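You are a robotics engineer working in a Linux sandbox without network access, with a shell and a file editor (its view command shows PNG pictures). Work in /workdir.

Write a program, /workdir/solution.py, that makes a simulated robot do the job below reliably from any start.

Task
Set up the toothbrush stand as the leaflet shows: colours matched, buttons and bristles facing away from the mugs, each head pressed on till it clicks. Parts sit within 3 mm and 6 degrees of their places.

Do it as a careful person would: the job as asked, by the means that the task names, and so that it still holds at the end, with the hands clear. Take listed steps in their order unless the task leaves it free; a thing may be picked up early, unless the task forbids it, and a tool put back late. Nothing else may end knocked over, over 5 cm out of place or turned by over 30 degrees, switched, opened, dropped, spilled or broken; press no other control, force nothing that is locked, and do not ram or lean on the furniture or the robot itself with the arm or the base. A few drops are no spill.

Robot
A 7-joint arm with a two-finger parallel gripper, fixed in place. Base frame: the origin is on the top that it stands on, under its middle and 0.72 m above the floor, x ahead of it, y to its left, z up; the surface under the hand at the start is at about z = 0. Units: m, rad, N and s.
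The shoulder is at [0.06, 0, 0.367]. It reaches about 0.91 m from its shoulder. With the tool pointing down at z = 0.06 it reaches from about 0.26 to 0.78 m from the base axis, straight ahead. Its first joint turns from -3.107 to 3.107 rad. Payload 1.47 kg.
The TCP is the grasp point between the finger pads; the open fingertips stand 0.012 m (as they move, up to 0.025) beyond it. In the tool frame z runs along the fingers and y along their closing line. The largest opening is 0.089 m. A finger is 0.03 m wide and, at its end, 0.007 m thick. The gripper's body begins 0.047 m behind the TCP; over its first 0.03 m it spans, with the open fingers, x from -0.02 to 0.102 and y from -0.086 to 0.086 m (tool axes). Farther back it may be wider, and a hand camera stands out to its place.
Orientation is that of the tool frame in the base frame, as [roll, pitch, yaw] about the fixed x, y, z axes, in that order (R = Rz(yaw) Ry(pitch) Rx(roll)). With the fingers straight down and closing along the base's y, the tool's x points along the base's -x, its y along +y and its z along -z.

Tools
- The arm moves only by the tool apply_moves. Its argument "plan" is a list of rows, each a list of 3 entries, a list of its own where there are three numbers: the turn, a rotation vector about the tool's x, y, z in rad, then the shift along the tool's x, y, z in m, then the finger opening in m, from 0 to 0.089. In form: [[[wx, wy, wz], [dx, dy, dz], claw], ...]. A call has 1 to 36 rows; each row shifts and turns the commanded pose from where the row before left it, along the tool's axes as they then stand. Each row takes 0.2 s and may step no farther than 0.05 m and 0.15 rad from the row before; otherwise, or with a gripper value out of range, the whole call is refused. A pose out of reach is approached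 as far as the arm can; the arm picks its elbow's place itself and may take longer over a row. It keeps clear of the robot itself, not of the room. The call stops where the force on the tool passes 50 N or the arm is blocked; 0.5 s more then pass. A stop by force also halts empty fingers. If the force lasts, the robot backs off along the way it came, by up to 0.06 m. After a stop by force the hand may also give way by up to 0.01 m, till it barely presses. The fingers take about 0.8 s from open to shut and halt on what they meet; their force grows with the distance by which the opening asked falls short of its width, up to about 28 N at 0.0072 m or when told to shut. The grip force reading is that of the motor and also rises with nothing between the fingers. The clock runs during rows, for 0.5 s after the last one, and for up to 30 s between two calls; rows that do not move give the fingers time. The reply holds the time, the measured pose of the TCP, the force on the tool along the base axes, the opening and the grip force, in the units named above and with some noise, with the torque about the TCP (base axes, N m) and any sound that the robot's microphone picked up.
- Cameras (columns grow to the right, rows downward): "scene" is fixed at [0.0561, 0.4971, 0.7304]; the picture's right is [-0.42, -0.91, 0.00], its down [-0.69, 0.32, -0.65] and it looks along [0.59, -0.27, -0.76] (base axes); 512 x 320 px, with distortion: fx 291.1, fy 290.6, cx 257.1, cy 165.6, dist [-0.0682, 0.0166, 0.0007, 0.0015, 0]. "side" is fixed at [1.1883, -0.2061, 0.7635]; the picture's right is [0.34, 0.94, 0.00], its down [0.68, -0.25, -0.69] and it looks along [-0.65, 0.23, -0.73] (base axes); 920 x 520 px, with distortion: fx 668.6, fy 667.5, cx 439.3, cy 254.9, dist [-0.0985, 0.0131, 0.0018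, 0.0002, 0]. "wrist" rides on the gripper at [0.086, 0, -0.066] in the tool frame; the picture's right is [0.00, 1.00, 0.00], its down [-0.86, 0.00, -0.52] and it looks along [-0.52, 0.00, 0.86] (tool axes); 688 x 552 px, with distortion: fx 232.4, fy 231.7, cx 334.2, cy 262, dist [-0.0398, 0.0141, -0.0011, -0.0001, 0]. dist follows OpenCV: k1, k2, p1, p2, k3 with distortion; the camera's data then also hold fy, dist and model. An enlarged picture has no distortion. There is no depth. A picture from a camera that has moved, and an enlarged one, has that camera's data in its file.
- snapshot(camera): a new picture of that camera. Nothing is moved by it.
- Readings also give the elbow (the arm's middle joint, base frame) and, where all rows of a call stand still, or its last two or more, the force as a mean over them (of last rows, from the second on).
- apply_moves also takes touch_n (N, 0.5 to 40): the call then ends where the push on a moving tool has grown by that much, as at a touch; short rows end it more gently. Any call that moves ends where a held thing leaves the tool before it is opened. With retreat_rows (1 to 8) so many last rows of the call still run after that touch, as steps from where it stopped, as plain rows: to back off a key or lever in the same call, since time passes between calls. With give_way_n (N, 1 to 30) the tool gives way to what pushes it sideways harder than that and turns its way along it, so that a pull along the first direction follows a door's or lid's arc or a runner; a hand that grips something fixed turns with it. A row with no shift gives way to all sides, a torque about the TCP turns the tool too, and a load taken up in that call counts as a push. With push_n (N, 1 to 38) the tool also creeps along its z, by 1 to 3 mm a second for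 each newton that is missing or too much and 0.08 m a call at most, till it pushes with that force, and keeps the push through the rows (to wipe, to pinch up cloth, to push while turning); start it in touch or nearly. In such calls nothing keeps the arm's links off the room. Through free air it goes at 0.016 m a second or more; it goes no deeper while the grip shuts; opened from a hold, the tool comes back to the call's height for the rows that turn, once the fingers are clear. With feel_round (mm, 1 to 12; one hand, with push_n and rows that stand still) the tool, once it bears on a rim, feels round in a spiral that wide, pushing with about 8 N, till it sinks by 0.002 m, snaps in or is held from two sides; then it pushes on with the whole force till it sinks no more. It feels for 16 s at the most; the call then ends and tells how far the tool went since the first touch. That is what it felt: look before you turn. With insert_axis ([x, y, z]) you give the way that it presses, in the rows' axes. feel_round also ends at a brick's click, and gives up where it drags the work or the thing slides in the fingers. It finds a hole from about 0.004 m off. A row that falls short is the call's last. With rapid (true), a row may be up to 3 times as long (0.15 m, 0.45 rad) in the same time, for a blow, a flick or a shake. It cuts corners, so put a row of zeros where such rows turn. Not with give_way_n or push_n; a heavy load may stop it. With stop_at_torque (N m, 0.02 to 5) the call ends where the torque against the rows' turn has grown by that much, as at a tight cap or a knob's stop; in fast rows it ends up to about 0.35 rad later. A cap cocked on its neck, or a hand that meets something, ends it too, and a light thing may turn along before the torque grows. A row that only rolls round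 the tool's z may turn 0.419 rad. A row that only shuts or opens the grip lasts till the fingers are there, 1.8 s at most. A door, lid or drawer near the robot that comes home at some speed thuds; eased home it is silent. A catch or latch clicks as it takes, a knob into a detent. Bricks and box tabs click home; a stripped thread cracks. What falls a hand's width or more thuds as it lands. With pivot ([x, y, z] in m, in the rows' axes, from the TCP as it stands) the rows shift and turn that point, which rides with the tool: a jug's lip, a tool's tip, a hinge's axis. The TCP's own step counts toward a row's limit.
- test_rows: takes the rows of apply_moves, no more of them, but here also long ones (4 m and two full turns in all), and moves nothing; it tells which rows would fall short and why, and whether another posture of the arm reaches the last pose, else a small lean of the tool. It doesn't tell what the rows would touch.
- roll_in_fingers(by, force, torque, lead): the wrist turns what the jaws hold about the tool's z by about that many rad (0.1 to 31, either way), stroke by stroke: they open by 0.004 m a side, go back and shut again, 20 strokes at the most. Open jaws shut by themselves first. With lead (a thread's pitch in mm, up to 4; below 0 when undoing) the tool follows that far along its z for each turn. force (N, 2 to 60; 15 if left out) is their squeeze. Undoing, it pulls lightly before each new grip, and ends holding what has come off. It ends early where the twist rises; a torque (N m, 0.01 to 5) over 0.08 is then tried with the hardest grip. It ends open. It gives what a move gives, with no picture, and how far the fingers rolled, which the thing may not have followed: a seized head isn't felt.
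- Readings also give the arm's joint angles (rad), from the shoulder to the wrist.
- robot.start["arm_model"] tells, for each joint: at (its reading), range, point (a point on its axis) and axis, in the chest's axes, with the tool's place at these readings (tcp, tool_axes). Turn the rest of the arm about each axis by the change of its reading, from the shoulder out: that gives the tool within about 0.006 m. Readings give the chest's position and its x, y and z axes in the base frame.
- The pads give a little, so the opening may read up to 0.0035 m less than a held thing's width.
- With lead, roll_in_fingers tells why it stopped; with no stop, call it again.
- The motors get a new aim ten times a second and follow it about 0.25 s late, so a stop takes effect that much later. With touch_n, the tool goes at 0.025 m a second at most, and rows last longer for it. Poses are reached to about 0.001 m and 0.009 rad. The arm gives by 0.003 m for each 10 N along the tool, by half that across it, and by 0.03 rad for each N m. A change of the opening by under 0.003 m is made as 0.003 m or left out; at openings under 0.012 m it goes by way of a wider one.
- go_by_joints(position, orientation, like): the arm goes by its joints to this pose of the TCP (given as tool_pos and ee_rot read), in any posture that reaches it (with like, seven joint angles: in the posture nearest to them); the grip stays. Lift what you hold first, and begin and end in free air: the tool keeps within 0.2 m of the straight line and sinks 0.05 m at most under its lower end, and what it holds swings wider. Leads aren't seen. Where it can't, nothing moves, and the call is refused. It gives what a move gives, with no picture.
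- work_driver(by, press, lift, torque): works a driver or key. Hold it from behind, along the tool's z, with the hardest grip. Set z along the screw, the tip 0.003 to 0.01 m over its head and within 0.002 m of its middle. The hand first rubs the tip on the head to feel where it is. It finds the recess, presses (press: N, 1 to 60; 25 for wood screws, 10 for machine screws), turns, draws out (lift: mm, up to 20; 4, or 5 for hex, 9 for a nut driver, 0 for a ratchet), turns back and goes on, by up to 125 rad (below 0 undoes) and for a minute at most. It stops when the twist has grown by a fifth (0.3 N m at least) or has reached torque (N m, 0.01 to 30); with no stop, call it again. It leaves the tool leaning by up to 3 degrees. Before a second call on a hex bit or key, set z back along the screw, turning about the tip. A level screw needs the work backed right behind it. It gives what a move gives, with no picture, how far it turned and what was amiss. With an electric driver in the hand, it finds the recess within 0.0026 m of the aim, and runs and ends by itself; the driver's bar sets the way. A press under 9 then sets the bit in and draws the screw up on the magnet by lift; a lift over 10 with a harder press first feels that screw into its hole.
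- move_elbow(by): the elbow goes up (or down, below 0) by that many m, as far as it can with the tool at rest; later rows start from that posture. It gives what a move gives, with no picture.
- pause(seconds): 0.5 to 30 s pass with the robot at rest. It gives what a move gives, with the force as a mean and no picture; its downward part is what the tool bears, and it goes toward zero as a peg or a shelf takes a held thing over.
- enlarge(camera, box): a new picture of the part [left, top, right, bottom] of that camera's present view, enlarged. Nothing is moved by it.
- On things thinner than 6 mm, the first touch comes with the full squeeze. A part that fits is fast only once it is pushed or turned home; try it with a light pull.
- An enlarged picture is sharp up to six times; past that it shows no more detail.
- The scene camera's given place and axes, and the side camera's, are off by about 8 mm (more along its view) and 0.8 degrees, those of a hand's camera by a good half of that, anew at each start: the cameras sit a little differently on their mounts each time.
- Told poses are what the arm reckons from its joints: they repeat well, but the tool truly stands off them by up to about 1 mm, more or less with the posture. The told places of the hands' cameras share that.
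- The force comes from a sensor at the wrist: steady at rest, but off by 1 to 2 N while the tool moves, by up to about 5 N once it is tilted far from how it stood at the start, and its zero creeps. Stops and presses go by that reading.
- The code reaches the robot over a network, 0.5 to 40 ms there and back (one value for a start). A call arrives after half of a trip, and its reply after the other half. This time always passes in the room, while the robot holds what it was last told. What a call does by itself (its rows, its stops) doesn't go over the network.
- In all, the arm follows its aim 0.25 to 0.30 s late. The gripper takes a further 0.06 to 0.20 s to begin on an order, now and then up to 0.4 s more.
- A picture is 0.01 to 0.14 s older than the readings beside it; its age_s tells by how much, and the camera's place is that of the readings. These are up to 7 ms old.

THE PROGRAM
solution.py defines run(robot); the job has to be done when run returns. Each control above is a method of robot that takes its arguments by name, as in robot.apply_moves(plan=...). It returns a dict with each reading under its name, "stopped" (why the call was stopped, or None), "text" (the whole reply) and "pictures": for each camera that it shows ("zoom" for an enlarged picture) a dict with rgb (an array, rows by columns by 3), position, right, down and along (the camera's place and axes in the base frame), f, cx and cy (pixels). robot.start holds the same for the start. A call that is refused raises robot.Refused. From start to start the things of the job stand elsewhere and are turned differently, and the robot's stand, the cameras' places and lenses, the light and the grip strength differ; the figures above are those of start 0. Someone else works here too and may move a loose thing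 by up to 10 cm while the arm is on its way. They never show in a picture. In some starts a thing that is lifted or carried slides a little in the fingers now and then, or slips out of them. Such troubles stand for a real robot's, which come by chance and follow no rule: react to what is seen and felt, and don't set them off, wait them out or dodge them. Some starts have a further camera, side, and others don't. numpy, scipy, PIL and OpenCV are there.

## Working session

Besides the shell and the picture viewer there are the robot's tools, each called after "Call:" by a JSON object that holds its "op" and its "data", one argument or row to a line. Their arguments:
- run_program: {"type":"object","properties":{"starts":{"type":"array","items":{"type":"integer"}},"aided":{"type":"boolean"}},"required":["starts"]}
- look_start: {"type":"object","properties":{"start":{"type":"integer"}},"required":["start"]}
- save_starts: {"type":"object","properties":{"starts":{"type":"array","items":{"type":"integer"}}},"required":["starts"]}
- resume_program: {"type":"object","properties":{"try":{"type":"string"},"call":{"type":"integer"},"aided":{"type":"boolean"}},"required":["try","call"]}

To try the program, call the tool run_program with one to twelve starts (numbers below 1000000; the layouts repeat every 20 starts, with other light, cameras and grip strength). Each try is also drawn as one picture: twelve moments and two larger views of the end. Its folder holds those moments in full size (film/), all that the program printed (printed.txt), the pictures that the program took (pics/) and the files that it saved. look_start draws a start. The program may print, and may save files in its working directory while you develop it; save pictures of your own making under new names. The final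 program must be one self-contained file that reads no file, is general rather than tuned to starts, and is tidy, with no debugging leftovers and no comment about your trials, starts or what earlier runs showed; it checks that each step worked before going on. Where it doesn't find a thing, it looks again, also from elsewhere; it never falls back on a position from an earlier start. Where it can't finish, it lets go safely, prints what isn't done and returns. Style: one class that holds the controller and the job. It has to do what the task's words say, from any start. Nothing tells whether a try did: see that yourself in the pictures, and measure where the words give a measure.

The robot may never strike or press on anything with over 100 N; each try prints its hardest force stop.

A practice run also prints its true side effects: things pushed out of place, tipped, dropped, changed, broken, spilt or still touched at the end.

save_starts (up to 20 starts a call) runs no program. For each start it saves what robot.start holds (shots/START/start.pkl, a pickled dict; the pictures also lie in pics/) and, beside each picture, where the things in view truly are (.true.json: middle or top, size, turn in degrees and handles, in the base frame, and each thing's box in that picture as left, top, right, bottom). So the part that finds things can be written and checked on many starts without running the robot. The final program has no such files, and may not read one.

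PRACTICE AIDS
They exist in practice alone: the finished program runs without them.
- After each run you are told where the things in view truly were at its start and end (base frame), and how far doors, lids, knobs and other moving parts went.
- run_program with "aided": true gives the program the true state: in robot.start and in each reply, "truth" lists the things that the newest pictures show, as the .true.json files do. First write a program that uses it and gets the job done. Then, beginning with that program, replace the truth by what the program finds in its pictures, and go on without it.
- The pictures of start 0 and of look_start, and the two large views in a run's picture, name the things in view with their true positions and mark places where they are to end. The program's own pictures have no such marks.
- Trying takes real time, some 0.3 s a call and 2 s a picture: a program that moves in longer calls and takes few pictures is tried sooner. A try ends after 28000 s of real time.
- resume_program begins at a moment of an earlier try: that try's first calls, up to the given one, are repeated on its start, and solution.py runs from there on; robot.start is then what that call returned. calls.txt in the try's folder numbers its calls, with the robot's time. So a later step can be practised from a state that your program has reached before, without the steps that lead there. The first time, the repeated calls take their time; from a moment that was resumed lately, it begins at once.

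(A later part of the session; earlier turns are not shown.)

```bash
cd /workdir; cat src/e_look.py src/f_plan.py
```

```text
    # Looking

    def look(self, at=None):
        """A picture of the hand camera; with `at`, enlarged round these points."""
        if at is None:
            picture = self.robot.snapshot(camera="wrist")["pictures"]["wrist"]
        else:
            self.lens.pose = self.tool @ self.mount @ self.correction
            pixels = np.clip(project(self.lens, at), 0, self.lens.size)
            half = np.clip((np.ptp(pixels, axis=0) / 2 + 12) / self.lens.size, 1 / 12, 0.5).max() * self.lens.size
            middle = np.clip((pixels.min(0) + pixels.max(0)) / 2, half, self.lens.size - half)
            box = np.r_[middle - half, middle + half].astype(int).tolist()
            picture = self.robot.enlarge(camera="wrist", box=box)["pictures"]["zoom"]
        view = make_view(picture, self.white)
        view.pose, self.mount = view.told @ self.correction, inverse(self.tool) @ view.told
        view.hand = [SimpleNamespace(pose=self.tool, shape=hand_shape(round(self.opening, 3)))]
        dbg_view(self, view)  #DBG
        return view

    def close_up(self, thing):
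        return self.look(carry(thing.pose, skin_of(thing.kind, thing.colour) * [1.3, 1.3, 1]))

    def viewpoint(self, target, wrist_turn, lean, distance):
        """The tool pose from which the camera looks at the target."""
        tool = frame(pointing(self.azimuth(frame(None, target)) + np.pi - wrist_turn, lean))
        camera = tool @ self.mount
        return shifted(tool, target - distance * camera[:3, 2] - camera[:3, 3])

    def locate_stand(self):
        """Find the stand roughly, from the first pictures or else by looking round."""
        guesses = [find_stand(make_view(picture, white_of(picture["rgb"])), self.mat + PLATE)
                   for picture in self.robot.start["pictures"].values()]
        targets = [pose[:3, 3] for score, pose, _ in sorted(guesses, key=lambda guess: -guess[0]) if score > 0.7]
        targets += [self.pivots[0] * [1, 1, 0] + turn(UP * angle * DEG) @ [0.45, 0, 0]
                    for angle in (0, -50, 50, -95, 95)]
        for target in targets:
            goal = self.viewpoint(target, 0, -0.2, 0.45)
            if np.isfinite(self.postures([goal])[2][0]):
                self.unfold(goal)
                view = self.look()
                score, pose, order = find_stand(view, self.mat + PLATE)
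                if score > 0.85:
                    self.stand = new_thing("stand", order, pose)
                    return view
        raise RuntimeError("the stand was not found")

    def calibrate(self, views):
        """Fit the stand's pose and the camera's true place on the hand to several pictures together."""
        first, drift = self.stand.pose, np.zeros(12)
        sigma = np.array([20 * MM, 20 * MM, 1e-5, 1e-6, 1e-6, 5 * DEG, *[5 * MM] * 3, *[DEG] * 3])
        for reach in np.array([13, 10, 7, 5, 3, 2, 1.5, 1.5]) * MM:
            parts = []
            for view in views:
                line = outline(view, self.stand)
                span = max(2.5, reach * view.focal[0] / depth_in(view, line.points).mean())
                rates = np.c_[pixel_rates(view, line, self.stand.pose), -pixel_rates(view, line, view.pose)]
                parts.append((rates, *find_edges(view, line, span), np.full(len(rates), max(1.0, span / 3))))
            drift += solve_edges(*map(np.concatenate, zip(*parts)), drift, sigma)
            self.stand.pose, self.correction = twisted(first, drift[:6], first), frame(turn(drift[9:]), drift[6:9])
            for view in views:
                view.pose = view.told @ self.correction
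        self.surveyed = self.stand.pose
        dbg('cal', (drift[6:9] / MM).round(2), (drift[9:] / DEG).round(2), show(self.stand.pose), likeness(views, self.stand))  #DBG
        if likeness(views, self.stand) < 0.7:
            raise RuntimeError("the pictures of the stand don't agree")

    def tour(self):
        """Pictures of the whole mat from several sides, and enlarged ones of the stand."""
        self.grip, wide, close = OPEN, [], []
        for spot, wrist_turn, lean, distance in (((0.02, 0.02), 1.5, 0, 0.35), ((-0.17, -0.06), 0.5, -0.3, 0.36),
                                                 ((0, 0.02), 0, -0.4, 0.33), ((0, 0.02), -0.9, 0.15, 0.35),
                                                 ((0, 0.02), -1.7, -0.1, 0.34), ((0.18, -0.05), -0.3, 0, 0.36)):
            goal = self.viewpoint(carry(self.stand.pose, (*spot, 0)), wrist_turn, lean, distance)
            goal = raised(goal, max(0, 0.26 - goal[2, 3]))
            if self.route(goal):
                self.travel(goal)
                wide.append(self.look())
                if abs(spot[0]) < 0.1:
                    close.append(self.look(np.vstack([skin(thing) for thing in self.others()
                                                      if thing.seat or thing is self.stand])))
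        if len(close) < 2:
            raise RuntimeError("the hand can't get round the stand")
        return wide, close

    def survey(self):
        """Find the stand, the camera's true place, the parts and what else stands near."""
        first = self.locate_stand()
        wide, close = self.tour()
        self.calibrate(close)
        wide.insert(0, first)
        for view in wide:
            view.pose = view.told @ self.correction
        self.things = [new_thing(kind, colour) for kind in ("mug", "handle", "ring") for colour in self.stand.colour]
        self.things += [new_thing("tube", None)] + [new_thing("head", None) for _ in ROW]
        for thing in self.things:
            self.search(thing, wide)
        points = np.vstack([triangulate(a, b) for a, b in zip(wide, wide[1:])])
        pins = [thing.pose[:3, 3] + UP * z for thing in self.others() if thing.kind == "head" for z in (5 * MM, 15 * MM)]
        self.clutter = np.vstack([self.without_parts(points), *pins])
        self.floor = self.floor_between(np.array([thing.pose[:2, 3] for thing in self.others()]))

    def floor_between(self, places):
        """Points of the mat that lie between these places."""
        grid = np.mgrid[-1:1:0.015, -1:1:0.015].reshape(2, -1).T
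        edges = ConvexHull(places, qhull_options="QJ").equations
        grid = grid[(grid @ edges[:, :2].T + edges[:, 2]).max(1) < -0.01]
        return np.c_[grid, np.full(len(grid), self.mat)]

    def without_parts(self, points):
        """Those of the points that lie close together, above the table and on none of the parts, and the leaflet."""
        points = points[(points[:, 2] > 0.04) & (np.linalg.norm(points - self.stand.pose[:3, 3], axis=1) < 0.7)
                        & (np.linalg.norm((points - self.pivots[0])[:, :2], axis=1) > 0.17)]
        known = np.vstack([skin(thing)[::5] for thing in self.others()])
        points = points[cKDTree(known).query(points)[0] > 0.03]
        points = points[cKDTree(points).query_ball_point(points, 0.03, return_length=True) > 3]
        return np.vstack([points, sheet_through(points)])

    def look_over(self):
        """Look at everything again: check that each part is where it was, and find those that are not."""
        wide, close = self.tour()
        self.stand.pose = self.surveyed
        if likeness(close, self.stand, self.others(self.stand)) < 0.4:
            return self.survey()
        for thing in self.others(self.stand):
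            views, before = close if thing.seat else wide, thing.pose
            score = fit(views, thing, SEATED * [1, 1, 1, 0.3, 0.3, 0], self.others(thing), reach=2 * MM)
            dbg('still there', thing.name, round(score, 2), dbg_diff(thing.pose, before))  #DBG
            if score < 0.7 or np.linalg.norm(thing.pose[:3, 3] - before[:3, 3]) > 3 * MM:
                self.forget(thing)
            else:
                thing.pose = before
        for thing in self.things:
            if thing.pose is None:
                self.search(thing, wide)
                if thing.pose is not None and self.freedom(thing) is FALLEN:
                    self.study(thing)
                thing.tries += 2 * (thing.pose is None)

    def forget(self, thing, mistaken=False):
        if mistaken:
            self.mistaken.append((thing.kind, thing.pose[:3, 3]))
        thing.pose, thing.seat, thing.done = None, None, False

    def freedom(self, thing):
        if thing.seat:
            return SEATED
        return STANDING if tilt_of(thing.pose) < 1e-3 and abs(thing.pose[2, 3] - self.mat) < 1e-4 else FALLEN

    def settle(self, thing):
        """A part that is about upright on the mat stands on it."""
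        if not thing.seat and tilt_of(thing.pose) < 6 * DEG and abs(thing.pose[2, 3] - self.mat) < 4.5 * MM:
            thing.pose = upright(*thing.pose[:2, 3], self.mat, yaw_of(thing.pose))

    def guesses(self, thing, views):
        """Groups of poses, each with its seat, that a lost part may have: on the mat, in a seat, or fallen."""
        views = [unexplained(view, self.others(thing)) for view in views]
        grid = carry(self.stand.pose, np.mgrid[-0.55:0.55:2.5 * MM, -0.3:0.3:2.5 * MM, :1].reshape(3, -1).T) * [1, 1, 0]
        marks = grid + UP * (self.mat + probes_of(thing)[0][2])
        yield [(pose, None) for pose in guesses_for(views, thing, marks, [UP], 3)]
        yield [(raised(self.seat_pose(thing.kind, seat), gap * MM), seat)
               for seat in self.seats(thing, ready=False) for gap in ((0, 7, 13) if thing.kind == "head" else (0,))]
        marks = np.vstack([grid[k % 2::2] + UP * z for k, z in enumerate(np.arange(5, 75, 4) * MM)])
        yield [(pose, None) for pose in guesses_for(views, thing, marks, ANY_AXIS, 6)]

    def search(self, thing, views):
        """Find a part in pictures of the whole mat."""
        others, best = self.others(thing), (0.75, None, None)
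        for group in self.guesses(thing, views):
            for thing.pose, thing.seat in group:
                score = fit_freely(views, thing, self.freedom(thing), others)
                self.settle(thing)
                score += 0.15 * (self.freedom(thing) is not FALLEN)
                score -= 0.3 * sum(kind == thing.kind and np.linalg.norm(place - thing.pose[:3, 3]) < 0.01
                                   for kind, place in self.mistaken)
                dbg2('   cand', thing.name, thing.seat, round(score, 2), show(thing.pose))  #DBG
                best = max(best, (score, thing.pose, thing.seat), key=lambda entry: entry[0])
            thing.seat = None
            if best[0] > 1.05:
                break
        _, thing.pose, thing.seat = best
        dbg('search', thing.name, thing.seat, round(best[0], 2), show(thing.pose))  #DBG

    def study(self, thing):
        """Fit a fallen part to enlarged pictures from several sides."""
        views, others = [], self.others(thing)
        for wrist_turn in (-1.9, -0.6, 0.6, 1.9):
            goal = self.viewpoint(skin(thing).mean(0), wrist_turn, 0, 0.24)
            if self.route(goal):
                self.travel(goal)
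                views.append(self.close_up(thing))
        score = fit_freely(views, thing, FALLEN, others)
        self.settle(thing)
        dbg('study', thing.name, round(score, 2), show(thing.pose), 'lowest', lowest(thing.shape, thing.pose)); [dbg_draw(view, [thing], others, 'study') for view in views]  #DBG
        if score < 0.6:
            self.forget(thing, mistaken=True)

    # Planning

    def part(self, kind, colour):
        return next(thing for thing in self.things if (thing.kind, thing.colour) == (kind, colour))

    def beneath(self, thing, seat):
        """The parts that a ring or a head sits on."""
        kinds = {"ring": ("handle",), "head": ("handle", "ring")}.get(thing.kind, ())
        return [self.part(kind, seat) for kind in kinds if seat]

    def seats(self, thing, ready=True):
        """The seats that a part may go to; with `ready`, only where all beneath it is finished."""
        if thing.seat or thing.kind == "tube":
            return [thing.seat or "cup"]
        taken = [other.seat for other in self.things if other.kind == thing.kind]
        return [seat for seat in ([thing.colour] if thing.colour else self.stand.colour) if seat not in taken
                and all(below.done if ready else below.seat for below in self.beneath(thing, seat))]

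    def seat_pose(self, kind, seat):
        if kind == "tube":
            return self.stand.pose @ frame(None, (*CUP, 0))
        pose = self.stand.pose @ frame(None, (ROW[self.stand.colour.index(seat)], PAD_Y * (kind == "mug"), 0))
        handle = self.part("handle", seat)
        if kind in ("ring", "head") and handle.seat:
            pose = handle.pose @ upright(0, 0, 0, yaw_of(pose) - yaw_of(handle.pose))
        return pose @ frame(None, UP * {"ring": SHOULDER, "head": NECK}.get(kind, 0))

    @staticmethod
    def goals(thing, seat, pose):
        """The seat with each pose that the part may have there."""
        return [(seat, pose @ upright(0, 0, 0, spin)) for spin in np.arange(0, 359 * DEG, PERIOD[thing.kind])]

    def reach_costs(self, poses, rise):
        """For each pose, the arm's strain there and `rise` above, and the places of its joints."""
        _, places, strain = self.postures([*poses, *(raised(pose, rise) for pose in poses)])
        return strain.reshape(2, -1).max(0), places[:len(poses)]

    def room_cost(self, pose, places, opening, points, floor):
        room = min(self.hand_room(pose, opening, points, floor), self.arm_room(places[None], points) - 5 * MM)
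        return 3 * max(0, 1 - room / (14 * MM)) ** 2 if room > 2 * MM else np.inf

    def placing(self, thing, grasp, width, goals, cost=0.0, limit=12.0):
        """The cheapest way to set the part down with this grasp at one of the goals, or None."""
        tools, best = np.array([pose @ grasp for _, pose in goals]).reshape(-1, 4, 4), None
        if not len(tools) or tools[:, 2, 2].min() > -0.4:
            return None
        totals, places = self.reach_costs(tools, 0.045)
        start = self.wrist_turn(thing.pose @ grasp)
        for i, ((seat, _), tool) in enumerate(zip(goals, tools)):
            totals[i] += cost + 0.05 * abs(self.wrist_turn(tool) - start)
            if seat and thing.kind in VANTAGE:
                totals[i] += 0.3 - 0.3 * np.cos(heading_of(tool) - yaw_of(self.stand.pose) - VANTAGE[thing.kind])
        around = {seat: self.obstacles(thing, *self.beneath(thing, seat)) for seat in {seat for seat, _ in goals}}
        for i in np.argsort(totals):
            seat, goal = goals[i]
            if totals[i] < limit and (seat or distance_to(thing.shape, carry(inverse(goal), around[seat])) > 0.015):
                total = totals[i] + self.room_cost(tools[i], places[i], width + 8 * MM, around[seat], self.mat)
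                if total < limit:
                    best, limit = SimpleNamespace(thing=thing, grasp=grasp, width=width, seat=seat, goal=goal,
                                                  cost=total), total
        return best

    def plan(self, thing, goals):
        """The cheapest way to take the part and set it down at one of the goals, or None."""
        options = lying_grasps(thing) if is_lying(thing) else upright_grasps(thing.kind, thing.colour)
        costs, grasps, widths = map(np.array, zip(*options))
        picks, points = thing.pose @ grasps, self.obstacles(thing, *self.beneath(thing, thing.seat))
        strain, places = self.reach_costs(picks, 0.06)
        costs = costs + strain + [sum(2 * np.exp(-(np.linalg.norm(turn_between(pick, tried)) / 0.4) ** 2)
                                      for tried in thing.failed) for pick in picks]
        best, limit, floor = None, 12.0, min(self.mat, lowest(thing.shape, thing.pose))
        for k in np.argsort(costs):
            if costs[k] < limit:
                cost = costs[k] + self.room_cost(picks[k], places[k], widths[k] + 16 * MM, points, floor)
                if cost < limit and (plan := self.placing(thing, grasps[k], widths[k], goals, cost, limit + 0.1)):
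                    best, limit = plan, plan.cost - 0.1
        return best

    def plan_seat(self, thing, seats):
        return self.plan(thing, [goal for seat in seats
                                 for goal in self.goals(thing, seat, self.seat_pose(thing.kind, seat))])

    def choose(self, todo):
        """The next move among these parts: the one that is cheap and leaves the others cheap."""
        def outlook(plan):
            thing, before = plan.thing, (plan.thing.pose, plan.thing.seat)
            thing.pose, thing.seat = plan.goal, plan.seat
            rest = [self.plan_seat(other, self.seats(other)) for other in todo if other is not thing]
            thing.pose, thing.seat = before
            return 1.2 * plan.cost + sum(later.cost if later else 12 for later in rest)

        plans = [self.plan_seat(thing, [seat]) for thing in todo for seat in self.seats(thing)]
        return min(filter(None, plans), key=outlook, default=None)

    def free_spots(self, thing):
        """A few roomy places on the mat, in easy reach."""
        feet = self.floor[abs(np.linalg.norm((self.floor - self.pivots[0])[:, :2], axis=1) - 0.53) < 0.19]
        room = cKDTree(self.obstacles(thing)[:, :2]).query(feet[:, :2])[0]
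        scores = (room > 0.035) * (1 + np.minimum(room, 0.07) - 0.1 * np.linalg.norm(feet - thing.pose[:3, 3], axis=1))
        return feet[peaks(scores, feet, 0.045, 6)]

    def goals_aside(self, thing, tilt=0.0):
        """Poses of the part on the free spots, with this tilt and turned every way."""
        hinge = np.cross(thing.pose[:3, 2], UP)
        axes = turn(hinge / (np.linalg.norm(hinge) + 1e-9) * (tilt_of(thing.pose) - tilt)) @ thing.pose[:3, :3]
        rest = frame(axes, -axes @ UP * HEIGHT[thing.kind] / 2)
        rest = raised(rest, -lowest(thing.shape, rest))
        return [(None, upright(*spot, yaw) @ rest) for spot in self.free_spots(thing)
                for yaw in np.arange(0, 360, 15) * DEG]

    def plan_rescue(self, thing):
        """A way to stand a lying part up, or else to lay it where that is easier."""
        # A ring that is tipped over half way drops flat by itself.
        standing = self.goals_aside(thing, 40 * DEG * (thing.kind == "ring"))
        plan = self.plan(thing, standing)
        if plan and plan.cost < 5:
            return plan
        lying, handy = self.goals_aside(thing, tilt_of(thing.pose)), []
        for cost, grasp, width in lying_grasps(thing):
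            if up := self.placing(thing, grasp, width, standing, cost):
                handy.append(self.placing(thing, grasp, width + 10 * MM, lying, up.cost, plan.cost - 2 if plan else 10))
        handy = sorted(filter(None, handy), key=lambda later: later.cost)
        return self.plan(thing, [(None, later.goal) for later in handy if later.cost < handy[0].cost + 1]) or plan

    def plan_aside(self, thing):
        """A way to stand the part on a free spot, facing about as it will have to."""
        return self.plan(thing, [goal for spot in self.free_spots(thing)
                                 for goal in self.goals(thing, None, upright(*spot, yaw_of(self.stand.pose)))]
                         ) or self.plan(thing, self.goals_aside(thing))

    def make_way(self, thing):
        """For a part that can't be set in one move: a move that brings it, or else a neighbour, to a free spot."""
        loose = [other for other in self.others(self.stand) if other.tries < TRIES and not is_lying(other)
                 and (other is thing or not other.seat)]
        loose.sort(key=lambda other: np.linalg.norm(other.pose[:3, 3] - thing.pose[:3, 3]))
        return next(filter(None, map(self.plan_aside, loose[:3])), None)

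    def next_plan(self):
        """Fallen parts are stood up first; then comes the leaflet's earliest unfinished step."""
        left = [thing for thing in self.others(self.stand) if not thing.done and thing.tries < TRIES]
        for thing in filter(is_lying, left):
            if plan := self.plan_rescue(thing):
                return plan
        for kind in ORDER:
            todo = [thing for thing in left if thing.kind == kind and self.seats(thing)]
            ready = [thing for thing in todo if not is_lying(thing)]
            if todo and (plan := self.choose([t for t in ready if t.seat] or ready) or self.make_way(todo[0])):
                return plan
        return None
```

```bash
cd /workdir; cat src/g_job.py src/z_run.py src/dbg.py x_drop.py
```

```text
    # Taking a part

    def check_round(self):
        """Look whether the parts in view are still in their places."""
        view = self.look()
        for thing in self.others(self.stand, self.held):
            others = self.others(thing)
            if is_gone(view, thing, others) and quality([self.close_up(thing)], thing, others) < 0.6:
                self.forget(thing)
                raise Setback(f"the {thing.name} is not where it was")

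    def sight(self, thing, closely):
        """Fit a part that is to be taken to an enlarged picture; False if it was far from where it was thought."""
        before, others, sigma = thing.pose, self.others(thing), self.freedom(thing)
        view = self.close_up(thing)
        if closely or sigma is FALLEN:
            score = fit([view], thing, 0.3 * sigma * [1, 1, 1, 1, 1, thing.kind in ("tube", "handle")], others)
        else:
            score = fit_freely([view], thing, sigma, others)
        spin = yaw_of(inverse(before) @ thing.pose)
        thing.pose = thing.pose @ upright(0, 0, 0, wrap(spin, PERIOD[thing.kind]) - spin)
        dbg('sight', thing.name, round(score, 2), show(thing.pose), dbg_diff(thing.pose, before)); dbg_draw(view, [thing], others, 'sight')  #DBG
        if score < 0.8:
            thing.pose = before
        if score < (0.25 if closely else 0.6):
            self.forget(thing, mistaken=True)
            raise Setback(f"the {thing.name} is not where it was")
        return is_near(before, thing.pose, 5 * MM, 6 * DEG)

    @staticmethod
    def above(thing, tool):
        """The tool pose raised till the fingertips are well over the part."""
        tips = carry(tool, [(x, 0, 0.026) for x in (-0.015, 0.015)])[:, 2].min()
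        return raised(tool, max(0.045, skin(thing)[:, 2].max() + 0.02 - tips))

    def approach(self, plan):
        """Go above the part and look; False if it stands otherwise than the plan took it to."""
        thing = plan.thing
        self.grip, hover = plan.width + 16 * MM, self.above(thing, thing.pose @ plan.grasp)
        self.travel(hover)
        if not self.just_looked:
            self.check_round()
        self.just_looked = False
        self.move(hover, step=0.02)
        return self.sight(thing, closely=False)

    def grasp(self, plan):
        """Lower the open fingers round the part and close them."""
        thing = plan.thing
        self.grip, tool = plan.width + 16 * MM, thing.pose @ plan.grasp
        self.move(self.above(thing, tool))
        if self.move(tool, step=4 * MM, touch_n=5) and self.tool[2, 3] > tool[2, 3] + 2.5 * MM:
            thing.failed.append(tool)
            raise Setback(f"the hand met something on its way down to the {thing.name}")
        least = self.tool[2, 3] + MM if self.reply["stopped"] else 0
        self.sight(thing, closely=True)
        tool = thing.pose @ plan.grasp
        tool = raised(tool, max(0, least - tool[2, 3]))
        if least or not is_near(self.tool, tool, MM, 2 * DEG):
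            self.move(tool, step=2 * MM)
        self.set_grip(0)
        if not self.holds() or abs(self.opening - plan.width) > 5 * MM:
            thing.failed.append(tool)
            self.set_grip(plan.width + 16 * MM)
            raise Setback(f"the fingers did not close on the {thing.name} as they should")
        self.held, self.in_hand = thing, inverse(self.tool) @ thing.pose
        if thing.kind == "tube":
            thing.shape = squashed(thing.shape, self.in_hand[1, :3], 0.87)

    def pick(self, plan):
        thing = plan.thing
        self.grasp(plan)
        lift, thing.seat = 0.035 if thing.kind == "head" else 0.022 + ENTRY[thing.kind] * bool(thing.seat), None
        self.move(raised(self.tool, lift), step=6 * MM)
        self.see_load()

    def see_load(self):
        """Measure how the held part sits in the fingers; it may have slid or swung."""
        thing, known = self.held, self.tool @ self.in_hand
        thing.pose = known
        view, others = self.close_up(thing), self.others(thing)
        about = self.tool @ frame(None, (0, 0, fingertip(self.opening) - 8 * MM))
        sigma = np.array(IN_HAND[thing.kind]) * [MM, MM, MM, DEG, DEG, DEG]
        first = fit([view], thing, sigma, others, about, reach=(4 if thing.kind == "tube" else 2) * MM)
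        best, best_pose = first, thing.pose if first > 0.7 else known
        for slide, swing in product((0, 4, 8, 14, 21, 28, 35), (0, -6, 6, -13, 13)):
            if best > 1.2 or slide * MM > HEIGHT[thing.kind] * 0.6:
                break
            thing.pose = raised(twisted(known, np.array([0, 0, 0, 0, swing * DEG, 0]), about), -slide * MM)
            score = fit([view], thing, sigma, others, about)
            if score > max(best, first + 0.2, 0.9):
                best, best_pose = score, thing.pose
        thing.pose = best_pose
        dbg('load', thing.name, round(first, 2), round(best, 2), show(thing.pose), 'change', dbg_diff(inverse(self.tool) @ thing.pose, self.in_hand)); dbg_draw(view, [thing], others, 'load')  #DBG
        self.in_hand = inverse(self.tool) @ thing.pose

    # Setting it down

    def see_seat(self, thing, seat):
        """Fit what takes the part to an enlarged picture."""
        self.stand.pose, thing.pose = self.surveyed, self.tool @ self.in_hand
        if thing.kind in ("ring", "head"):
            target, pose = self.part("handle", seat), self.seat_pose("handle", seat)
            target.pose = pose @ upright(0, 0, 0, yaw_of(target.pose) - yaw_of(pose))
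            view = self.look(skin(target)[skin_of("handle", seat)[:, 2] > 0.05])
        else:
            target = self.stand
            view = self.look(skin(target)[np.linalg.norm(skin(target) - thing.pose[:3, 3], axis=1) < 0.13])
        before = target.pose
        score = fit([view], target, STEADY, self.others(target), reach=2.5 * MM)
        dbg('seat', target.name, round(score, 2), show(target.pose), 'change', dbg_diff(target.pose, before)); dbg_draw(view, [target], self.others(target), 'seat')  #DBG
        if score < 0.3:
            self.doubtful = True
            raise Setback(f"the {target.name} is not where it was")
        if score < 0.8:
            target.pose = before

    def goal_of(self, plan):
        """Where the part is to stand, by the latest fit of its seat."""
        if not plan.seat:
            return plan.goal
        pose = self.seat_pose(plan.thing.kind, plan.seat)
        return pose @ upright(0, 0, 0, yaw_of(plan.goal) - yaw_of(pose))

    def follow_load(self, plan):
        """See the load, and make sure that the hand still has room at the goal."""
        self.see_load()
        thing, grasp = plan.thing, inverse(self.in_hand)
        if plan.seat and not self.placing(thing, grasp, plan.width, [(plan.seat, self.goal_of(plan))]):
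            raise Setback(f"the {thing.name} has slid too far in the fingers")

    def put(self, plan):
        """Bring the held part to its goal, feel that it is down, and let go."""
        thing, entry = plan.thing, ENTRY[plan.thing.kind] * bool(plan.seat)
        threaded = plan.seat and thing.kind in ("ring", "head")

        def tool(height):
            return raised(self.goal_of(plan), height) @ inverse(self.in_hand)

        def gap():
            return (self.tool @ self.in_hand)[2, 3] - self.goal_of(plan)[2, 3]

        self.travel(tool(entry + 0.022))
        self.follow_load(plan)
        for nudge in np.array([(0, 0), (0, 0), (1, 0), (-1, 0), (0, 1), (0, -1)]) * MM:
            self.move(raised(self.tool, max(0, entry + 6 * MM - gap())), raised(tool(0), max(gap(), entry + 6 * MM)),
                      tool(entry + 6 * MM), step=8 * MM)
            if plan.seat:
                self.see_seat(thing, plan.seat)
            self.follow_load(plan)
            aside = self.tool[:3, :2] @ nudge * [1, 1, 0]
            self.move(shifted(tool(entry + 3 * MM), aside), step=2 * MM)
            met = self.move(shifted(tool(entry - 1.5 * MM), aside), step=MM, touch_n=4)
            dbg('entry', dbg_diff(self.tool, tool(entry)))  #DBG
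            if not met:
                self.move(shifted(tool(-3 * MM), aside), step=MM, touch_n=6 if threaded else 4)
            dbg('down', dbg_diff(self.tool, tool(0)))  #DBG
            if gap() > 1.5 * MM:
                self.see_load()
            if not plan.seat or gap() < (entry - 2.5 * MM if threaded else 2.5 * MM):
                break
        else:
            thing.failed.append(self.tool)
            raise Setback(f"the {thing.name} does not go in")
        if plan.seat and thing.kind == "head":
            self.push(thing, tool(0), 16, until=7.5 * MM)
        self.let_go(plan.width)
        thing.seat = plan.seat
        self.settle(thing)
        self.move(self.above(thing, self.tool), step=0.01)

    def let_go(self, width):
        thing, self.held = self.held, None
        thing.pose, thing.shape = self.tool @ self.in_hand, shape_of(thing.kind, thing.colour)
        self.set_grip(max(self.opening, width) + (16 if thing.kind == "head" else 10) * MM)

    def stroke(self, tool, by):
        """A short vertical move that also brings the hand, which gives under load, back to the line of `tool`."""
        self.move(raised(tool, self.tool[2, 3] - tool[2, 3] + by), step=2 * MM, touch_n=20)
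        dbg('stroke', self.force - self.unloaded, dbg_diff(self.tool, tool))  #DBG
        return self.force[2] - self.unloaded[2]

    def push(self, head, tool, most, until, ease=True):
        """Push a head down till it clicks, the force reaches `most` or the hand is within `until` of `tool`."""
        force = self.force[2] - self.unloaded[2]
        while force < most and self.tool[2, 3] > tool[2, 3] + until:
            force = self.stroke(tool, -2.5 * MM)
            if "snap" in self.reply["text"] or "click" in self.reply["text"]:
                head.clicked = True
                break
        if ease:
            self.ease(tool)

    def ease(self, tool):
        for _ in range(10):
            force = self.force[2] - self.unloaded[2]
            if force < 4:
                break
            self.stroke(tool, min(4 * MM, 0.5 * MM * force))
        self.stroke(tool, 0)

    # Finishing it

    def judge(self, thing):
        """Fit a part that is in its seat to an enlarged picture from above."""
        view, others, found = self.close_up(thing), self.others(thing), []
        seat = self.seat_pose(thing.kind, thing.seat)
        home = seat @ upright(0, 0, 0, yaw_of(thing.pose) - yaw_of(seat))
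        for thing.pose in (home, raised(home, thing.pose[2, 3] - home[2, 3]), thing.pose):
            sigma = SEATED * [1, 1, 1, 1, 1, thing.kind not in ROUND]
            found.append((fit([view], thing, sigma, others, reach=3 * MM) - 0.04 * len(found), thing.pose))
        score, thing.pose = max(found, key=lambda entry: entry[0])
        if score < 1 and thing.kind not in ROUND:
            found.append((fit_freely([view], thing, SEATED, others) - 0.15, thing.pose))
            score, thing.pose = max(found, key=lambda entry: entry[0])
        dbg('placed', thing.name, [round(f[0], 2) for f in found], show(thing.pose), dbg_diff(thing.pose, seat)); dbg_draw(view, [thing], others, 'placed')  #DBG
        if score < 0.55:
            self.forget(thing, mistaken=True)
            raise Setback(f"the {thing.name} did not stay in its place")

    def is_in_seat(self, thing):
        if not thing.seat:
            return False
        miss = inverse(self.seat_pose(thing.kind, thing.seat)) @ thing.pose
        if thing.kind == "head":
            return miss[2, 3] < ENTRY["head"]
        return np.linalg.norm(miss[:3, 3]) < 2.7 * MM and tilt_of(miss) < 4 * DEG

    def misturn(self, thing):
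        return 0 if thing.kind in ROUND else wrap(yaw_of(thing.pose) - yaw_of(self.stand.pose), PERIOD[thing.kind])

    def twist(self, plan):
        """Turn a part in its seat to face the right way; a head is pushed down so that its handle stays."""
        thing = plan.thing
        self.grasp(plan)
        tool, angle = self.tool, self.misturn(thing)
        if thing.kind == "head":
            self.push(thing, tool, 10, until=-6 * MM, ease=False)
        tool = twisted(tool, np.r_[0, 0, 0, -UP * angle], frame(None, thing.pose[:3, 3]))
        self.move(*(twisted(tool, np.r_[0, 0, self.tool[2, 3] - tool[2, 3], UP * angle * share],
                            frame(None, thing.pose[:3, 3])) for share in np.linspace(1, 0, 6)[1:]))
        self.ease(tool)
        self.let_go(plan.width)
        self.move(self.above(thing, self.tool), step=0.01)

    def press(self, head):
        """Press a head home with the shut fingertips on its top."""
        seat = self.seat_pose("head", head.seat)
        top = carry(seat, UP * HEIGHT["head"])
        headings = np.arange(0, 360, 30) * DEG
        tools = [frame(pointing(yaw_of(seat) + heading, 0), top + UP * (fingertip(0) + MM)) for heading in headings]
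        costs = self.reach_costs(tools, 0.04)[0] + np.cos(headings) ** 2 + [
            0.1 * abs(self.wrist_turn(tool) - self.wrist_turn(self.tool)) for tool in tools]
        tool, gap = tools[np.argmin(costs)], head.pose[2, 3] - seat[2, 3]
        self.grip = 0
        self.travel(raised(tool, gap + 0.015))
        self.move(raised(tool, gap + 5 * MM), step=5 * MM)
        if not self.move(raised(tool, -3 * MM), step=MM, touch_n=3):
            self.forget(head)
            raise Setback("the head is not on its handle")
        self.push(head, tool, 43, until=-4 * MM)
        head.pose = raised(head.pose, self.tool[2, 3] - tool[2, 3] - gap)
        head.clicked |= self.tool[2, 3] - tool[2, 3] < 2 * MM
        self.move(raised(self.tool, 0.01), step=4 * MM)
        self.grip = 0.04
        self.move(raised(self.tool, 0.015))

    def finish(self, plan):
        """From above a part in its seat: look, then turn or press it till it is right."""
        thing = plan.thing
        for allowed in np.array([2.2, 2.5, 3, 3.5, 4]) * DEG:
            self.judge(thing)
            if not self.is_in_seat(thing):
                return
            if abs(self.misturn(thing)) > (4.2 * DEG if thing.clicked else allowed):
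                self.twist(plan)
            elif thing.kind == "head" and not thing.clicked:
                self.press(thing)
            else:
                thing.done = True
                dbg('RESULT', thing.name, thing.seat)  #DBG
                return

    # The job

    def carry_out(self, plan):
        thing = plan.thing
        dbg('PLAN', thing.name, plan.seat, round(plan.cost, 1), dbg_grasp(plan.grasp), show(plan.goal))  #DBG
        thing.tries += 1
        if not self.approach(plan):
            return
        if not self.is_in_seat(thing):
            self.pick(plan)
            self.put(plan)
        if thing.seat:
            self.finish(plan)
        else:
            self.sight(thing, closely=False)

    def free_hand(self, at_once):
        """Stand what the hand holds on a free spot, or `at_once` on what is under it, and go straight up."""
        thing = self.held
        if thing and not self.holds():
            self.let_go(GRIPS[thing.kind][0] * MM)
            self.forget(thing)
            self.robot.pause(seconds=3)
        elif thing and thing.seat:
            self.let_go(self.opening)
        elif thing:
            thing.pose = self.tool @ self.in_hand
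            plan = not at_once and self.placing(thing, inverse(self.in_hand), self.opening, self.goals_aside(thing))
            if plan:
                self.move(raised(self.tool, ENTRY[thing.kind] + 5 * MM), step=4 * MM)
                self.put(plan)
            else:
                self.move(raised(self.tool, -0.25), step=3 * MM, touch_n=4)
                self.let_go(self.opening)
                self.forget(thing)
        self.move(raised(self.tool, np.clip(0.3 - self.tool[2, 3], 0, 0.1)), step=0.01)

    def work(self):
        """Make move after move till a last look over everything shows nothing left to do."""
        setbacks, checked = 0, False
        while setbacks < 6:
            try:
                if setbacks:
                    self.free_hand(at_once=setbacks > 1)
                if self.doubtful or any(thing.pose is None and thing.tries < TRIES for thing in self.things):
                    self.look_over()
                    self.doubtful, self.just_looked = False, True
                setbacks = 0
                if plan := self.next_plan():
                    checked = False
                    self.carry_out(plan)
                elif checked:
                    return
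                else:
                    checked = self.doubtful = True
            except Setback as setback:
                print(setback)
                dbg('SETBACK', setback)  #DBG
                setbacks += 1
        raise RuntimeError("too many setbacks in a row")

    def run(self):
        try:
            self.survey()
            self.work()
        except (RuntimeError, Setback, self.robot.Refused) as error:
            print(f"Stopping: {error}")
            with suppress(Setback, self.robot.Refused):
                self.free_hand(at_once=True)
        left = [thing.name for thing in self.things if not thing.done] if self.things else ["all of it"]
        print(f"Not done: {', '.join(left)}" if left else "The stand is set up.")


def run(robot):
    ToothbrushStand(robot).run()

import pickle, time, os
np.set_printoptions(precision=4, suppress=True, linewidth=170)
_S = SimpleNamespace(job=None, n=0, t0=time.time())
def show(p):
    return 'None' if p is None else f"({p[0,3]*1e3:.1f},{p[1,3]*1e3:.1f},{p[2,3]*1e3:.1f}) yaw {yaw_of(p)/DEG:.1f} tilt {tilt_of(p)/DEG:.1f}"
def _log(*a):
    with open('log.txt', 'a') as f: print(f"[{_S.job.reply['clock'] if _S.job else 0:.0f}|c{_S.n}]", *a, file=f)
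def dbg(*a): _log(*a)
def dbg2(*a): _log('  .', *a)
def dbg_reply(job, rows, options):
    _S.job = job; _S.n += 1; r = job.reply
    extra = [l for l in r['text'].split('\n') if l.split(':')[0] not in ('clock','tool_pos','ee_rot','ft_force','moment','gripper_width','gripper_force','joint angles','elbow','chest position','chest axes') and not l.startswith('joints allow')]
    _log('  >', len(rows), options or '', r['tool_pos'], 'F', r['ft_force'], 'w', r['gripper_width'], r['gripper_force'], 'q', np.round(r['joint angles'], 1).tolist(), (r['stopped'] or '').replace('the force on the tool changed by as much as was asked; the commanded pose now lies on the row\'s line, as far along as the tool got','TOUCH'), *[e for e in extra if e != r['stopped'] and not e.startswith('mean force')])
def dbg_view(job, view):
    _S.job = job; _S.n += 1; view.n = _S.n; _S.k = getattr(_S, 'k', -1) + 1
    rec = dict(n=_S.n, k=_S.k, tool=job.tool, mount=job.mount, cor=job.correction, white=job.white, opening=job.opening, in_hand=job.in_hand, clutter=job.clutter if _S.k % 20 == 11 else None,
               held=None if job.held is None else [t is job.held for t in job.things].index(True), stand=job.stand and job.stand.pose,
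               things=[(t.kind, t.colour, t.pose, t.seat, t.done) for t in job.things])
    with open('states.pkl', 'ab') as f: pickle.dump(rec, f)
def dbg_save(name, *items):
    def slim(x):
        if isinstance(x, list): return [slim(y) for y in x]
        if hasattr(x, 'lab'): return SimpleNamespace(told=x.told, tool=x.tool)
        return x
    pickle.dump([slim(i) for i in items], open(name + '.pkl', 'wb'))
def dbg_draw(view, things, others=(), tag=''):
    im = (cv2.cvtColor(view.lab, cv2.COLOR_Lab2BGR) * 255).clip(0, 255).astype(np.uint8)
    for t in things:
        if t.pose is None: continue
        l = outline(view, t, [o for o in others if o is not t], count=110)
        for p in l.pixels: cv2.circle(im, tuple(np.round(p * 16).astype(int)), 10, (0, 0, 255), -1, cv2.LINE_AA, 4)
    im = im[::-1, ::-1].copy(); cv2.putText(im, f'{view.n} {tag}', (4, 20), 0, 0.7, (0, 255, 255), 2)
    cv2.imwrite(f'd{view.n:03d}.jpg', im, [cv2.IMWRITE_JPEG_QUALITY, 88])
def dbg_diff(a, b):
    return f"d{((a[:3,3]-b[:3,3])*1e3).round(1).tolist()} r{(turn_between(b, a)/DEG).round(1).tolist()}"
def dbg_grasp(g):
    return f"lean {-np.arcsin(g[2,0]):.1f} heading {(np.arctan2(g[1,1],g[0,1])/DEG-90)%360:.0f}"
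def resumed(robot, start):
    fake = SimpleNamespace(start=pickle.load(open(f'/workdir/shots/{start}/start.pkl', 'rb')))
    j = ToothbrushStand(fake); j.robot = robot; robot_start = fake.start
    j.read(robot.pause(seconds=0.5)); _S.job = j
    return j

# development only: let go of a part now and then while carrying it, to practise the recovery
KINDS = ORDER
class Dropper(ToothbrushStand):
    def __init__(self, robot):
        super().__init__(robot)
        self.rng = np.random.default_rng(int(abs(self.tool[0, 3] + self.lens.focal[0]) * 1e4))
        self.due = {k: int(self.rng.integers(1 if k == 'tube' else 4)) for k in KINDS}
    def read(self, reply):
        super().read(reply)
    def look(self, at=None):
        view = super().look(at)
        return view
    def follow(self, path):
        t = self.held
        if t and path is not None and t.kind in self.due and not is_lying(SimpleNamespace(pose=self.tool @ self.in_hand)):
            self.due[t.kind] -= 1
            if self.due[t.kind] < 0:
                del self.due[t.kind]
                rows = self.rows_through([path[0], *path], 0.035)
                k = int(self.rng.integers(max(1, len(rows) - 1)))
                rows = rows[:k + 2]
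                for r in rows[k:]: r[2] = min(OPEN, self.opening + 0.009)
                rows += [[*STILL, rows[-1][2]]] * 2
                for i in range(0, len(rows), 36): self.read(self.robot.apply_moves(plan=rows[i:i + 36]))
                dbg('DROP', t.name, show(self.tool @ self.in_hand))
                self.set_grip(0)
        super().follow(path)
    def look_over(self):
        super().look_over()
        r = self.robot.snapshot(camera='side' if 'side' in self.robot.start['pictures'] else 'scene'); _S.k += 1
        truth = r.get('truth') or []
        for t in (truth.get('things', []) if isinstance(truth, dict) else truth):
            if t.get('tilt', 0) > 5: dbg('truth', t['name'], t.get('centre'), t.get('yaw'), t.get('tilt'))
def run(robot):
    Dropper(robot).run()
```

```bash
cd /workdir; grep -l "slipped" runs/0*/printed.txt | head -30; echo; cat ev.py lg.py ds.py rp.py; ls runs/015_start307 | head -20; ls runs/015_start307/pics | head
```

```text
runs/015_start300/printed.txt
runs/015_start302/printed.txt
runs/015_start305/printed.txt
runs/015_start307/printed.txt
runs/015_start311/printed.txt
runs/015_start313/printed.txt
runs/015_start314/printed.txt
runs/015_start315/printed.txt
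runs/015_start317/printed.txt
runs/015_start319/printed.txt

import sys,re
for run in sys.argv[2:]:
    print('==',run)
    for l in open(f'runs/{sys.argv[1]}_start{run}/log.txt'):
        if re.search(r'\] (DROP|SETBACK|study|truth|detour|elbow)',l) or (re.search(r'\] search',l) and int(re.search(r'c(\d+)',l)[1])>25) or re.search(r'PLAN .* None ',l):
            print(re.sub(r'\[\d+\|','[',l.rstrip()).replace('the move was stopped: stopped in','').replace('the force on the tool passed its limit','force').replace(' (the readings are from after the stop); the commanded pose is now the measured one','')[:150])
import sys,re
run,a,b=sys.argv[1],int(sys.argv[2]),int(sys.argv[3]); full=len(sys.argv)>4
for l in open(f'runs/{run}/log.txt'):
    m=re.match(r'\[\d+\|c(\d+)\]',l)
    if not m or not a<=int(m[1])<=b or '   .' in l: continue
    if '   >' in l and not full: continue
    print(re.sub(r' q \[[^]]*\]','',l.rstrip()).replace("{'touch_n': ","t").replace('-0.0,','0,').replace('0.0,','0,')[:170])
import sys,cv2,numpy as np
from dev import tile
ims=[]; run=None
for a in sys.argv[3:]:
    if 'start' in a: run=a
    else: ims.append(cv2.imread(f'runs/{run}/d{int(a):03d}.jpg'))
tile(ims,int(sys.argv[1]),'v/o.png',int(sys.argv[2]))
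import json,glob,time,sys,pickle,os,re,functools
_src=''.join(open(f).read()+'\n' for f in sorted(glob.glob('/workdir/src/[a-z]_*.py')))
exec(compile(_src,'src','exec'))
np.set_printoptions(precision=4,suppress=True,linewidth=170)
QUIET=[True]
def dbg(*a):
    if not QUIET[0]: print(*a)
def dbg2(*a):
    if QUIET[0] is None: print('  .',*a)
def dbg_draw(*a,**k): pass
def dbg_view(*a): pass
def dbg_reply(*a): pass
def dbg_diff(a,b): return f"d{((a[:3,3]-b[:3,3])*1e3).round(1).tolist()} r{(turn_between(b,a)/DEG).round(1).tolist()}"
def dbg_grasp(g): return f"lean {-np.arcsin(g[2,0]):.1f} heading {(np.arctan2(g[1,1],g[0,1])/DEG-90)%360:.0f}"
def show(p): return 'None' if p is None else f"({p[0,3]*1e3:.1f},{p[1,3]*1e3:.1f},{p[2,3]*1e3:.1f}) yaw {yaw_of(p)/DEG:.1f} tilt {tilt_of(p)/DEG:.1f}"
@functools.lru_cache(None)
def states(run):
    out={}; f=open(f'/workdir/runs/{run}/states.pkl','rb')
    files=[x for x in sorted(glob.glob(f'/workdir/runs/{run}/pics/*.png'),key=lambda x:int(os.path.basename(x).split('_')[0])) if '/000_' not in x]
    while True:
        try: r=pickle.load(f)
        except EOFError: break
        if r['k']<len(files): r['file']=files[r['k']]; out[r['n']]=r
    return out
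def loadpic(f):
    d=json.load(open(f[:-3]+'json')); d['rgb']=cv2.imread(f)[:,:,::-1].copy(); return d
def state(run,n):
    r=states(run)[n]; j=ToothbrushStand.__new__(ToothbrushStand)
    j.tool,j.mount,j.correction,j.white,j.opening,j.in_hand=r['tool'],r['mount'],r['cor'],r['white'],r['opening'],r['in_hand']
    j.mat=8*MM; j.grip=0; j.reply={'gripper_force':28,'stopped':None}; j.clutter=np.empty((0,3))
    j.stand=new_thing('stand',COLOURS,r['stand']); j.things=[]
    for k,c,p,s,d in r['things']:
        t=new_thing(k,c,p); t.seat,t.done=s,d; j.things.append(t)
    j.surveyed=r['stand']; j.mistaken=[]; j.floor=np.empty((0,3)); j.held=None if r['held'] is None else j.things[r['held']]
    v=make_view(loadpic(r['file']),j.white); v.pose=v.told@j.correction; v.n=n
    v.hand=[SimpleNamespace(pose=j.tool,shape=hand_shape(round(j.opening,3)))]
    j.look=lambda at=None: v
    return j,v
def loglines(run,word):
    for l in open(f'/workdir/runs/{run}/log.txt'):
        m=re.match(r'\[\d+\|c(\d+)\] '+word+r' (.*)',l)
        if m: yield int(m[1]),m[2]
def rgb_of(view): return (cv2.cvtColor(view.lab,cv2.COLOR_Lab2BGR)*255).clip(0,255).astype(np.uint8)
def overlay(view,things,others=(),flip=True,text='',im=None,col=(0,0,255)):
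    im=rgb_of(view) if im is None else im
    for t in things:
        l=outline(view,t,[o for o in others if o is not t],count=150)
        for p in l.pixels: cv2.circle(im,tuple(np.round(p*16).astype(int)),10,col,-1,cv2.LINE_AA,4)
    im=im[::-1,::-1].copy() if flip else im
    if text: cv2.putText(im,text,(4,22),0,0.8,(0,255,255),2)
    return im
def tile(ims,cols,out='v/o.png',w=None):
    if w: ims=[cv2.resize(i,(w,int(i.shape[0]*w/i.shape[1])),interpolation=cv2.INTER_AREA) for i in ims]
    H=max(i.shape[0] for i in ims); W=max(i.shape[1] for i in ims); ims=[np.pad(i,((0,H-i.shape[0]),(0,W-i.shape[1]),(0,0))) for i in ims]
    while len(ims)%cols: ims.append(np.zeros_like(ims[0]))
    cv2.imwrite(out,np.vstack([np.hstack(ims[i:i+cols]) for i in range(0,len(ims),cols)]))
calls.txt
d023.jpg
d026.jpg
d029.jpg
d031.jpg
d033.jpg
d034.jpg
d040.jpg
d044.jpg
d047.jpg
d050.jpg
d072.jpg
d074.jpg
d076.jpg
d078.jpg
d081.jpg
d084.jpg
d088.jpg
d090.jpg
d092.jpg
000_scene.json
000_scene.png
000_side.json
000_side.png
000_wrist.json
000_wrist.png
005_wrist.json
005_wrist.png
008_wrist.json
008_wrist.png
```

```bash
cd /workdir; grep -n -i "tube" runs/015_start307/log.txt | grep -v cand | grep -v "still there" | cut -c1-220 | head -70
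```

```text
53:[29|c19] search tube None 1.71 (357.3,183.4,8.0) yaw 130.2 tilt 0.0
271:[329|c182] PLAN tube cup 0.7 lean -0.1 heading 180 (364.6,16.3,25.6) yaw 134.7 tilt 0.0
274:[338|c186] sight tube 1.6 (356.9,181.7,8.0) yaw 131.7 tilt 0.0 d[-0.4, -1.8, 0.0] r[0.0, 0.0, 1.5]
277:[344|c189] sight tube 1.48 (357.0,181.4,8.0) yaw 131.5 tilt 0.0 d[0.1, -0.3, 0.0] r[0.0, -0.0, -0.3]
280:[347|c192] load tube 1.41 1.41 (356.0,181.2,31.0) yaw 130.9 tilt 1.1 change d[0.2, -0.8, -0.5] r[1.0, -0.0, 0.6]
281:[349|c192] DROP tube (384.8,159.8,35.2) yaw 131.3 tilt 1.0
284:[354|c195] load tube 0.11 0.11 (364.5,15.9,108.2) yaw 134.4 tilt 0.2 change d[0.0, 0.0, 0.0] r[-0.0, 0.0, 0.0]
287:[358|c198] load tube 0.15 0.15 (368.0,17.2,50.8) yaw 135.0 tilt 0.6 change d[0.0, -0.0, -0.0] r[-0.0, 0.0, 0.0]
292:[363|c201] load tube 0.1 0.1 (367.9,16.1,50.9) yaw 134.9 tilt 0.1 change d[0.0, 0.0, -0.0] r[0.0, -0.0, -0.0]
295:[366|c204] load tube 0.12 0.12 (363.8,15.9,50.7) yaw 134.4 tilt 0.6 change d[0.0, 0.0, -0.0] r[0.0, -0.0, 0.0]
300:[370|c207] load tube 0.13 0.13 (370.2,15.7,49.5) yaw 134.7 tilt 0.4 change d[0.0, -0.0, 0.0] r[0.0, 0.0, 0.0]
303:[373|c210] load tube 0.1 0.1 (364.1,16.1,45.7) yaw 134.7 tilt 0.1 change d[-0.0, -0.0, 0.0] r[-0.0, -0.0, 0.0]
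309:[380|c214] load tube 0.13 0.13 (364.2,16.7,31.7) yaw 134.7 tilt 0.1 change d[0.0, 0.0, 0.0] r[-0.0, -0.0, 0.0]
312:[383|c217] load tube 0.11 0.11 (363.4,15.1,46.6) yaw 134.7 tilt 0.3 change d[0.0, 0.0, -0.0] r[-0.0, 0.0, -0.0]
318:[391|c221] load tube 0.11 0.11 (365.3,15.7,31.6) yaw 134.7 tilt 0.1 change d[0.0, 0.0, 0.0] r[-0.0, -0.0, 0.0]
321:[394|c224] load tube 0.1 0.1 (363.5,15.2,45.8) yaw 135.1 tilt 0.4 change d[0.0, -0.0, 0.0] r[-0.0, 0.0, 0.0]
327:[401|c228] load tube 0.1 0.1 (364.9,16.5,31.6) yaw 134.7 tilt 0.1 change d[-0.0, 0.0, 0.0] r[-0.0, -0.0, 0.0]
330:[404|c231] load tube 0.12 0.12 (363.8,16.2,46.6) yaw 134.6 tilt 0.1 change d[-0.0, 0.0, 0.0] r[-0.0, 0.0, 0.0]
336:[411|c235] load tube 0.12 0.12 (362.6,15.0,31.6) yaw 134.6 tilt 0.4 change d[0.0, -0.0, 0.0] r[-0.0, -0.0, 0.0]
337:[411|c235] SETBACK the tube does not go in
340:[420|c238] load tube 0.17 0.17 (634.2,-251.1,27.4) yaw 89.6 tilt 0.4 change d[0.0, 0.0, -0.0] r[-0.0, -0.0, -0.0]
342:[423|c240] load tube 0.16 0.16 (636.0,-252.2,17.0) yaw 89.5 tilt 0.5 change d[-0.0, 0.0, 0.0] r[-0.0, -0.0, 0.0]
347:[427|c243] load tube 0.17 0.17 (636.7,-256.3,12.1) yaw 89.2 tilt 0.9 change d[0.0, 0.0, 0.0] r[-0.0, -0.0, 0.0]
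351:[435|c246] PLAN tube cup 0.2 lean -0.0 heading 180 (363.9,16.0,26.2) yaw 134.7 tilt 0.0
353:[438|c249] SETBACK the tube is not where it was
386:[468|c266] search tube None 1.75 (654.2,-177.7,24.8) yaw 172.2 tilt 98.3
392:[495|c274] study tube 1.65 (654.9,-177.2,25.6) yaw 170.5 tilt 98.5 lowest 0.004221547623186297
394:[495|c274] PLAN tube None 1.1 lean -1.0 heading 271 (650.0,-295.0,8.0) yaw 170.5 tilt 0.0
397:[502|c277] sight tube 1.35 (654.8,-177.5,25.3) yaw 171.2 tilt 97.2 d[-0.0, -0.3, -0.3] r[-1.3, -0.3, 0.1]
400:[506|c280] sight tube 0.83 (655.1,-177.5,25.1) yaw 170.6 tilt 97.8 d[0.3, 0.0, -0.2] r[0.6, 0.4, 0.1]
404:[511|c284] load tube 0.92 0.92 (653.7,-176.7,45.1) yaw 171.1 tilt 97.7 change d[0.4, 1.4, -0.5] r[-0.2, 0.1, -0.4]
407:[519|c286] load tube 1.01 1.01 (651.0,-294.8,34.5) yaw 170.6 tilt 0.2 change d[-1.6, 0.1, 0.6] r[-0.0, -0.2, 0.0]
409:[522|c288] load tube 0.91 0.91 (649.4,-295.4,13.5) yaw 170.7 tilt 0.1 change d[0.4, 0.1, 0.3] r[-0.0, 0.1, -0.0]
416:[531|c293] sight tube 0.72 (649.4,-296.8,8.0) yaw 166.3 tilt 0.0 d[-0.6, -1.7, 0.0] r[0.0, -0.0, -4.3]
417:[531|c293] PLAN tube cup 0.3 lean -0.0 heading 0 (364.6,16.8,26.0) yaw -45.4 tilt 0.0
419:[536|c296] SETBACK the tube is not where it was
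453:[562|c313] search tube None 1.42 (675.5,-345.3,27.3) yaw 84.8 tilt 103.2
454:[562|c313] study tube 0.0 (675.5,-345.3,27.3) yaw 84.8 tilt 103.2 lowest -0.0009123008160122209
512:[631|c350] search tube None 1.13 (675.8,-345.3,27.2) yaw 84.9 tilt 103.1
513:[631|c350] study tube 0.0 (675.8,-345.3,27.2) yaw 84.9 tilt 103.1 lowest -0.000871714591190436
616:[765|c423] search tube None 0.84 (676.0,-345.0,27.3) yaw 84.6 tilt 103.4
617:[765|c423] study tube 0.0 (676.0,-345.0,27.3) yaw 84.6 tilt 103.4 lowest -0.0013136672938840084
744:[936|c517] search tube None 0.75 None
901:[1141|c631] search tube None 0.75 None
1195:[1490|c829] search tube None 0.75 None
```

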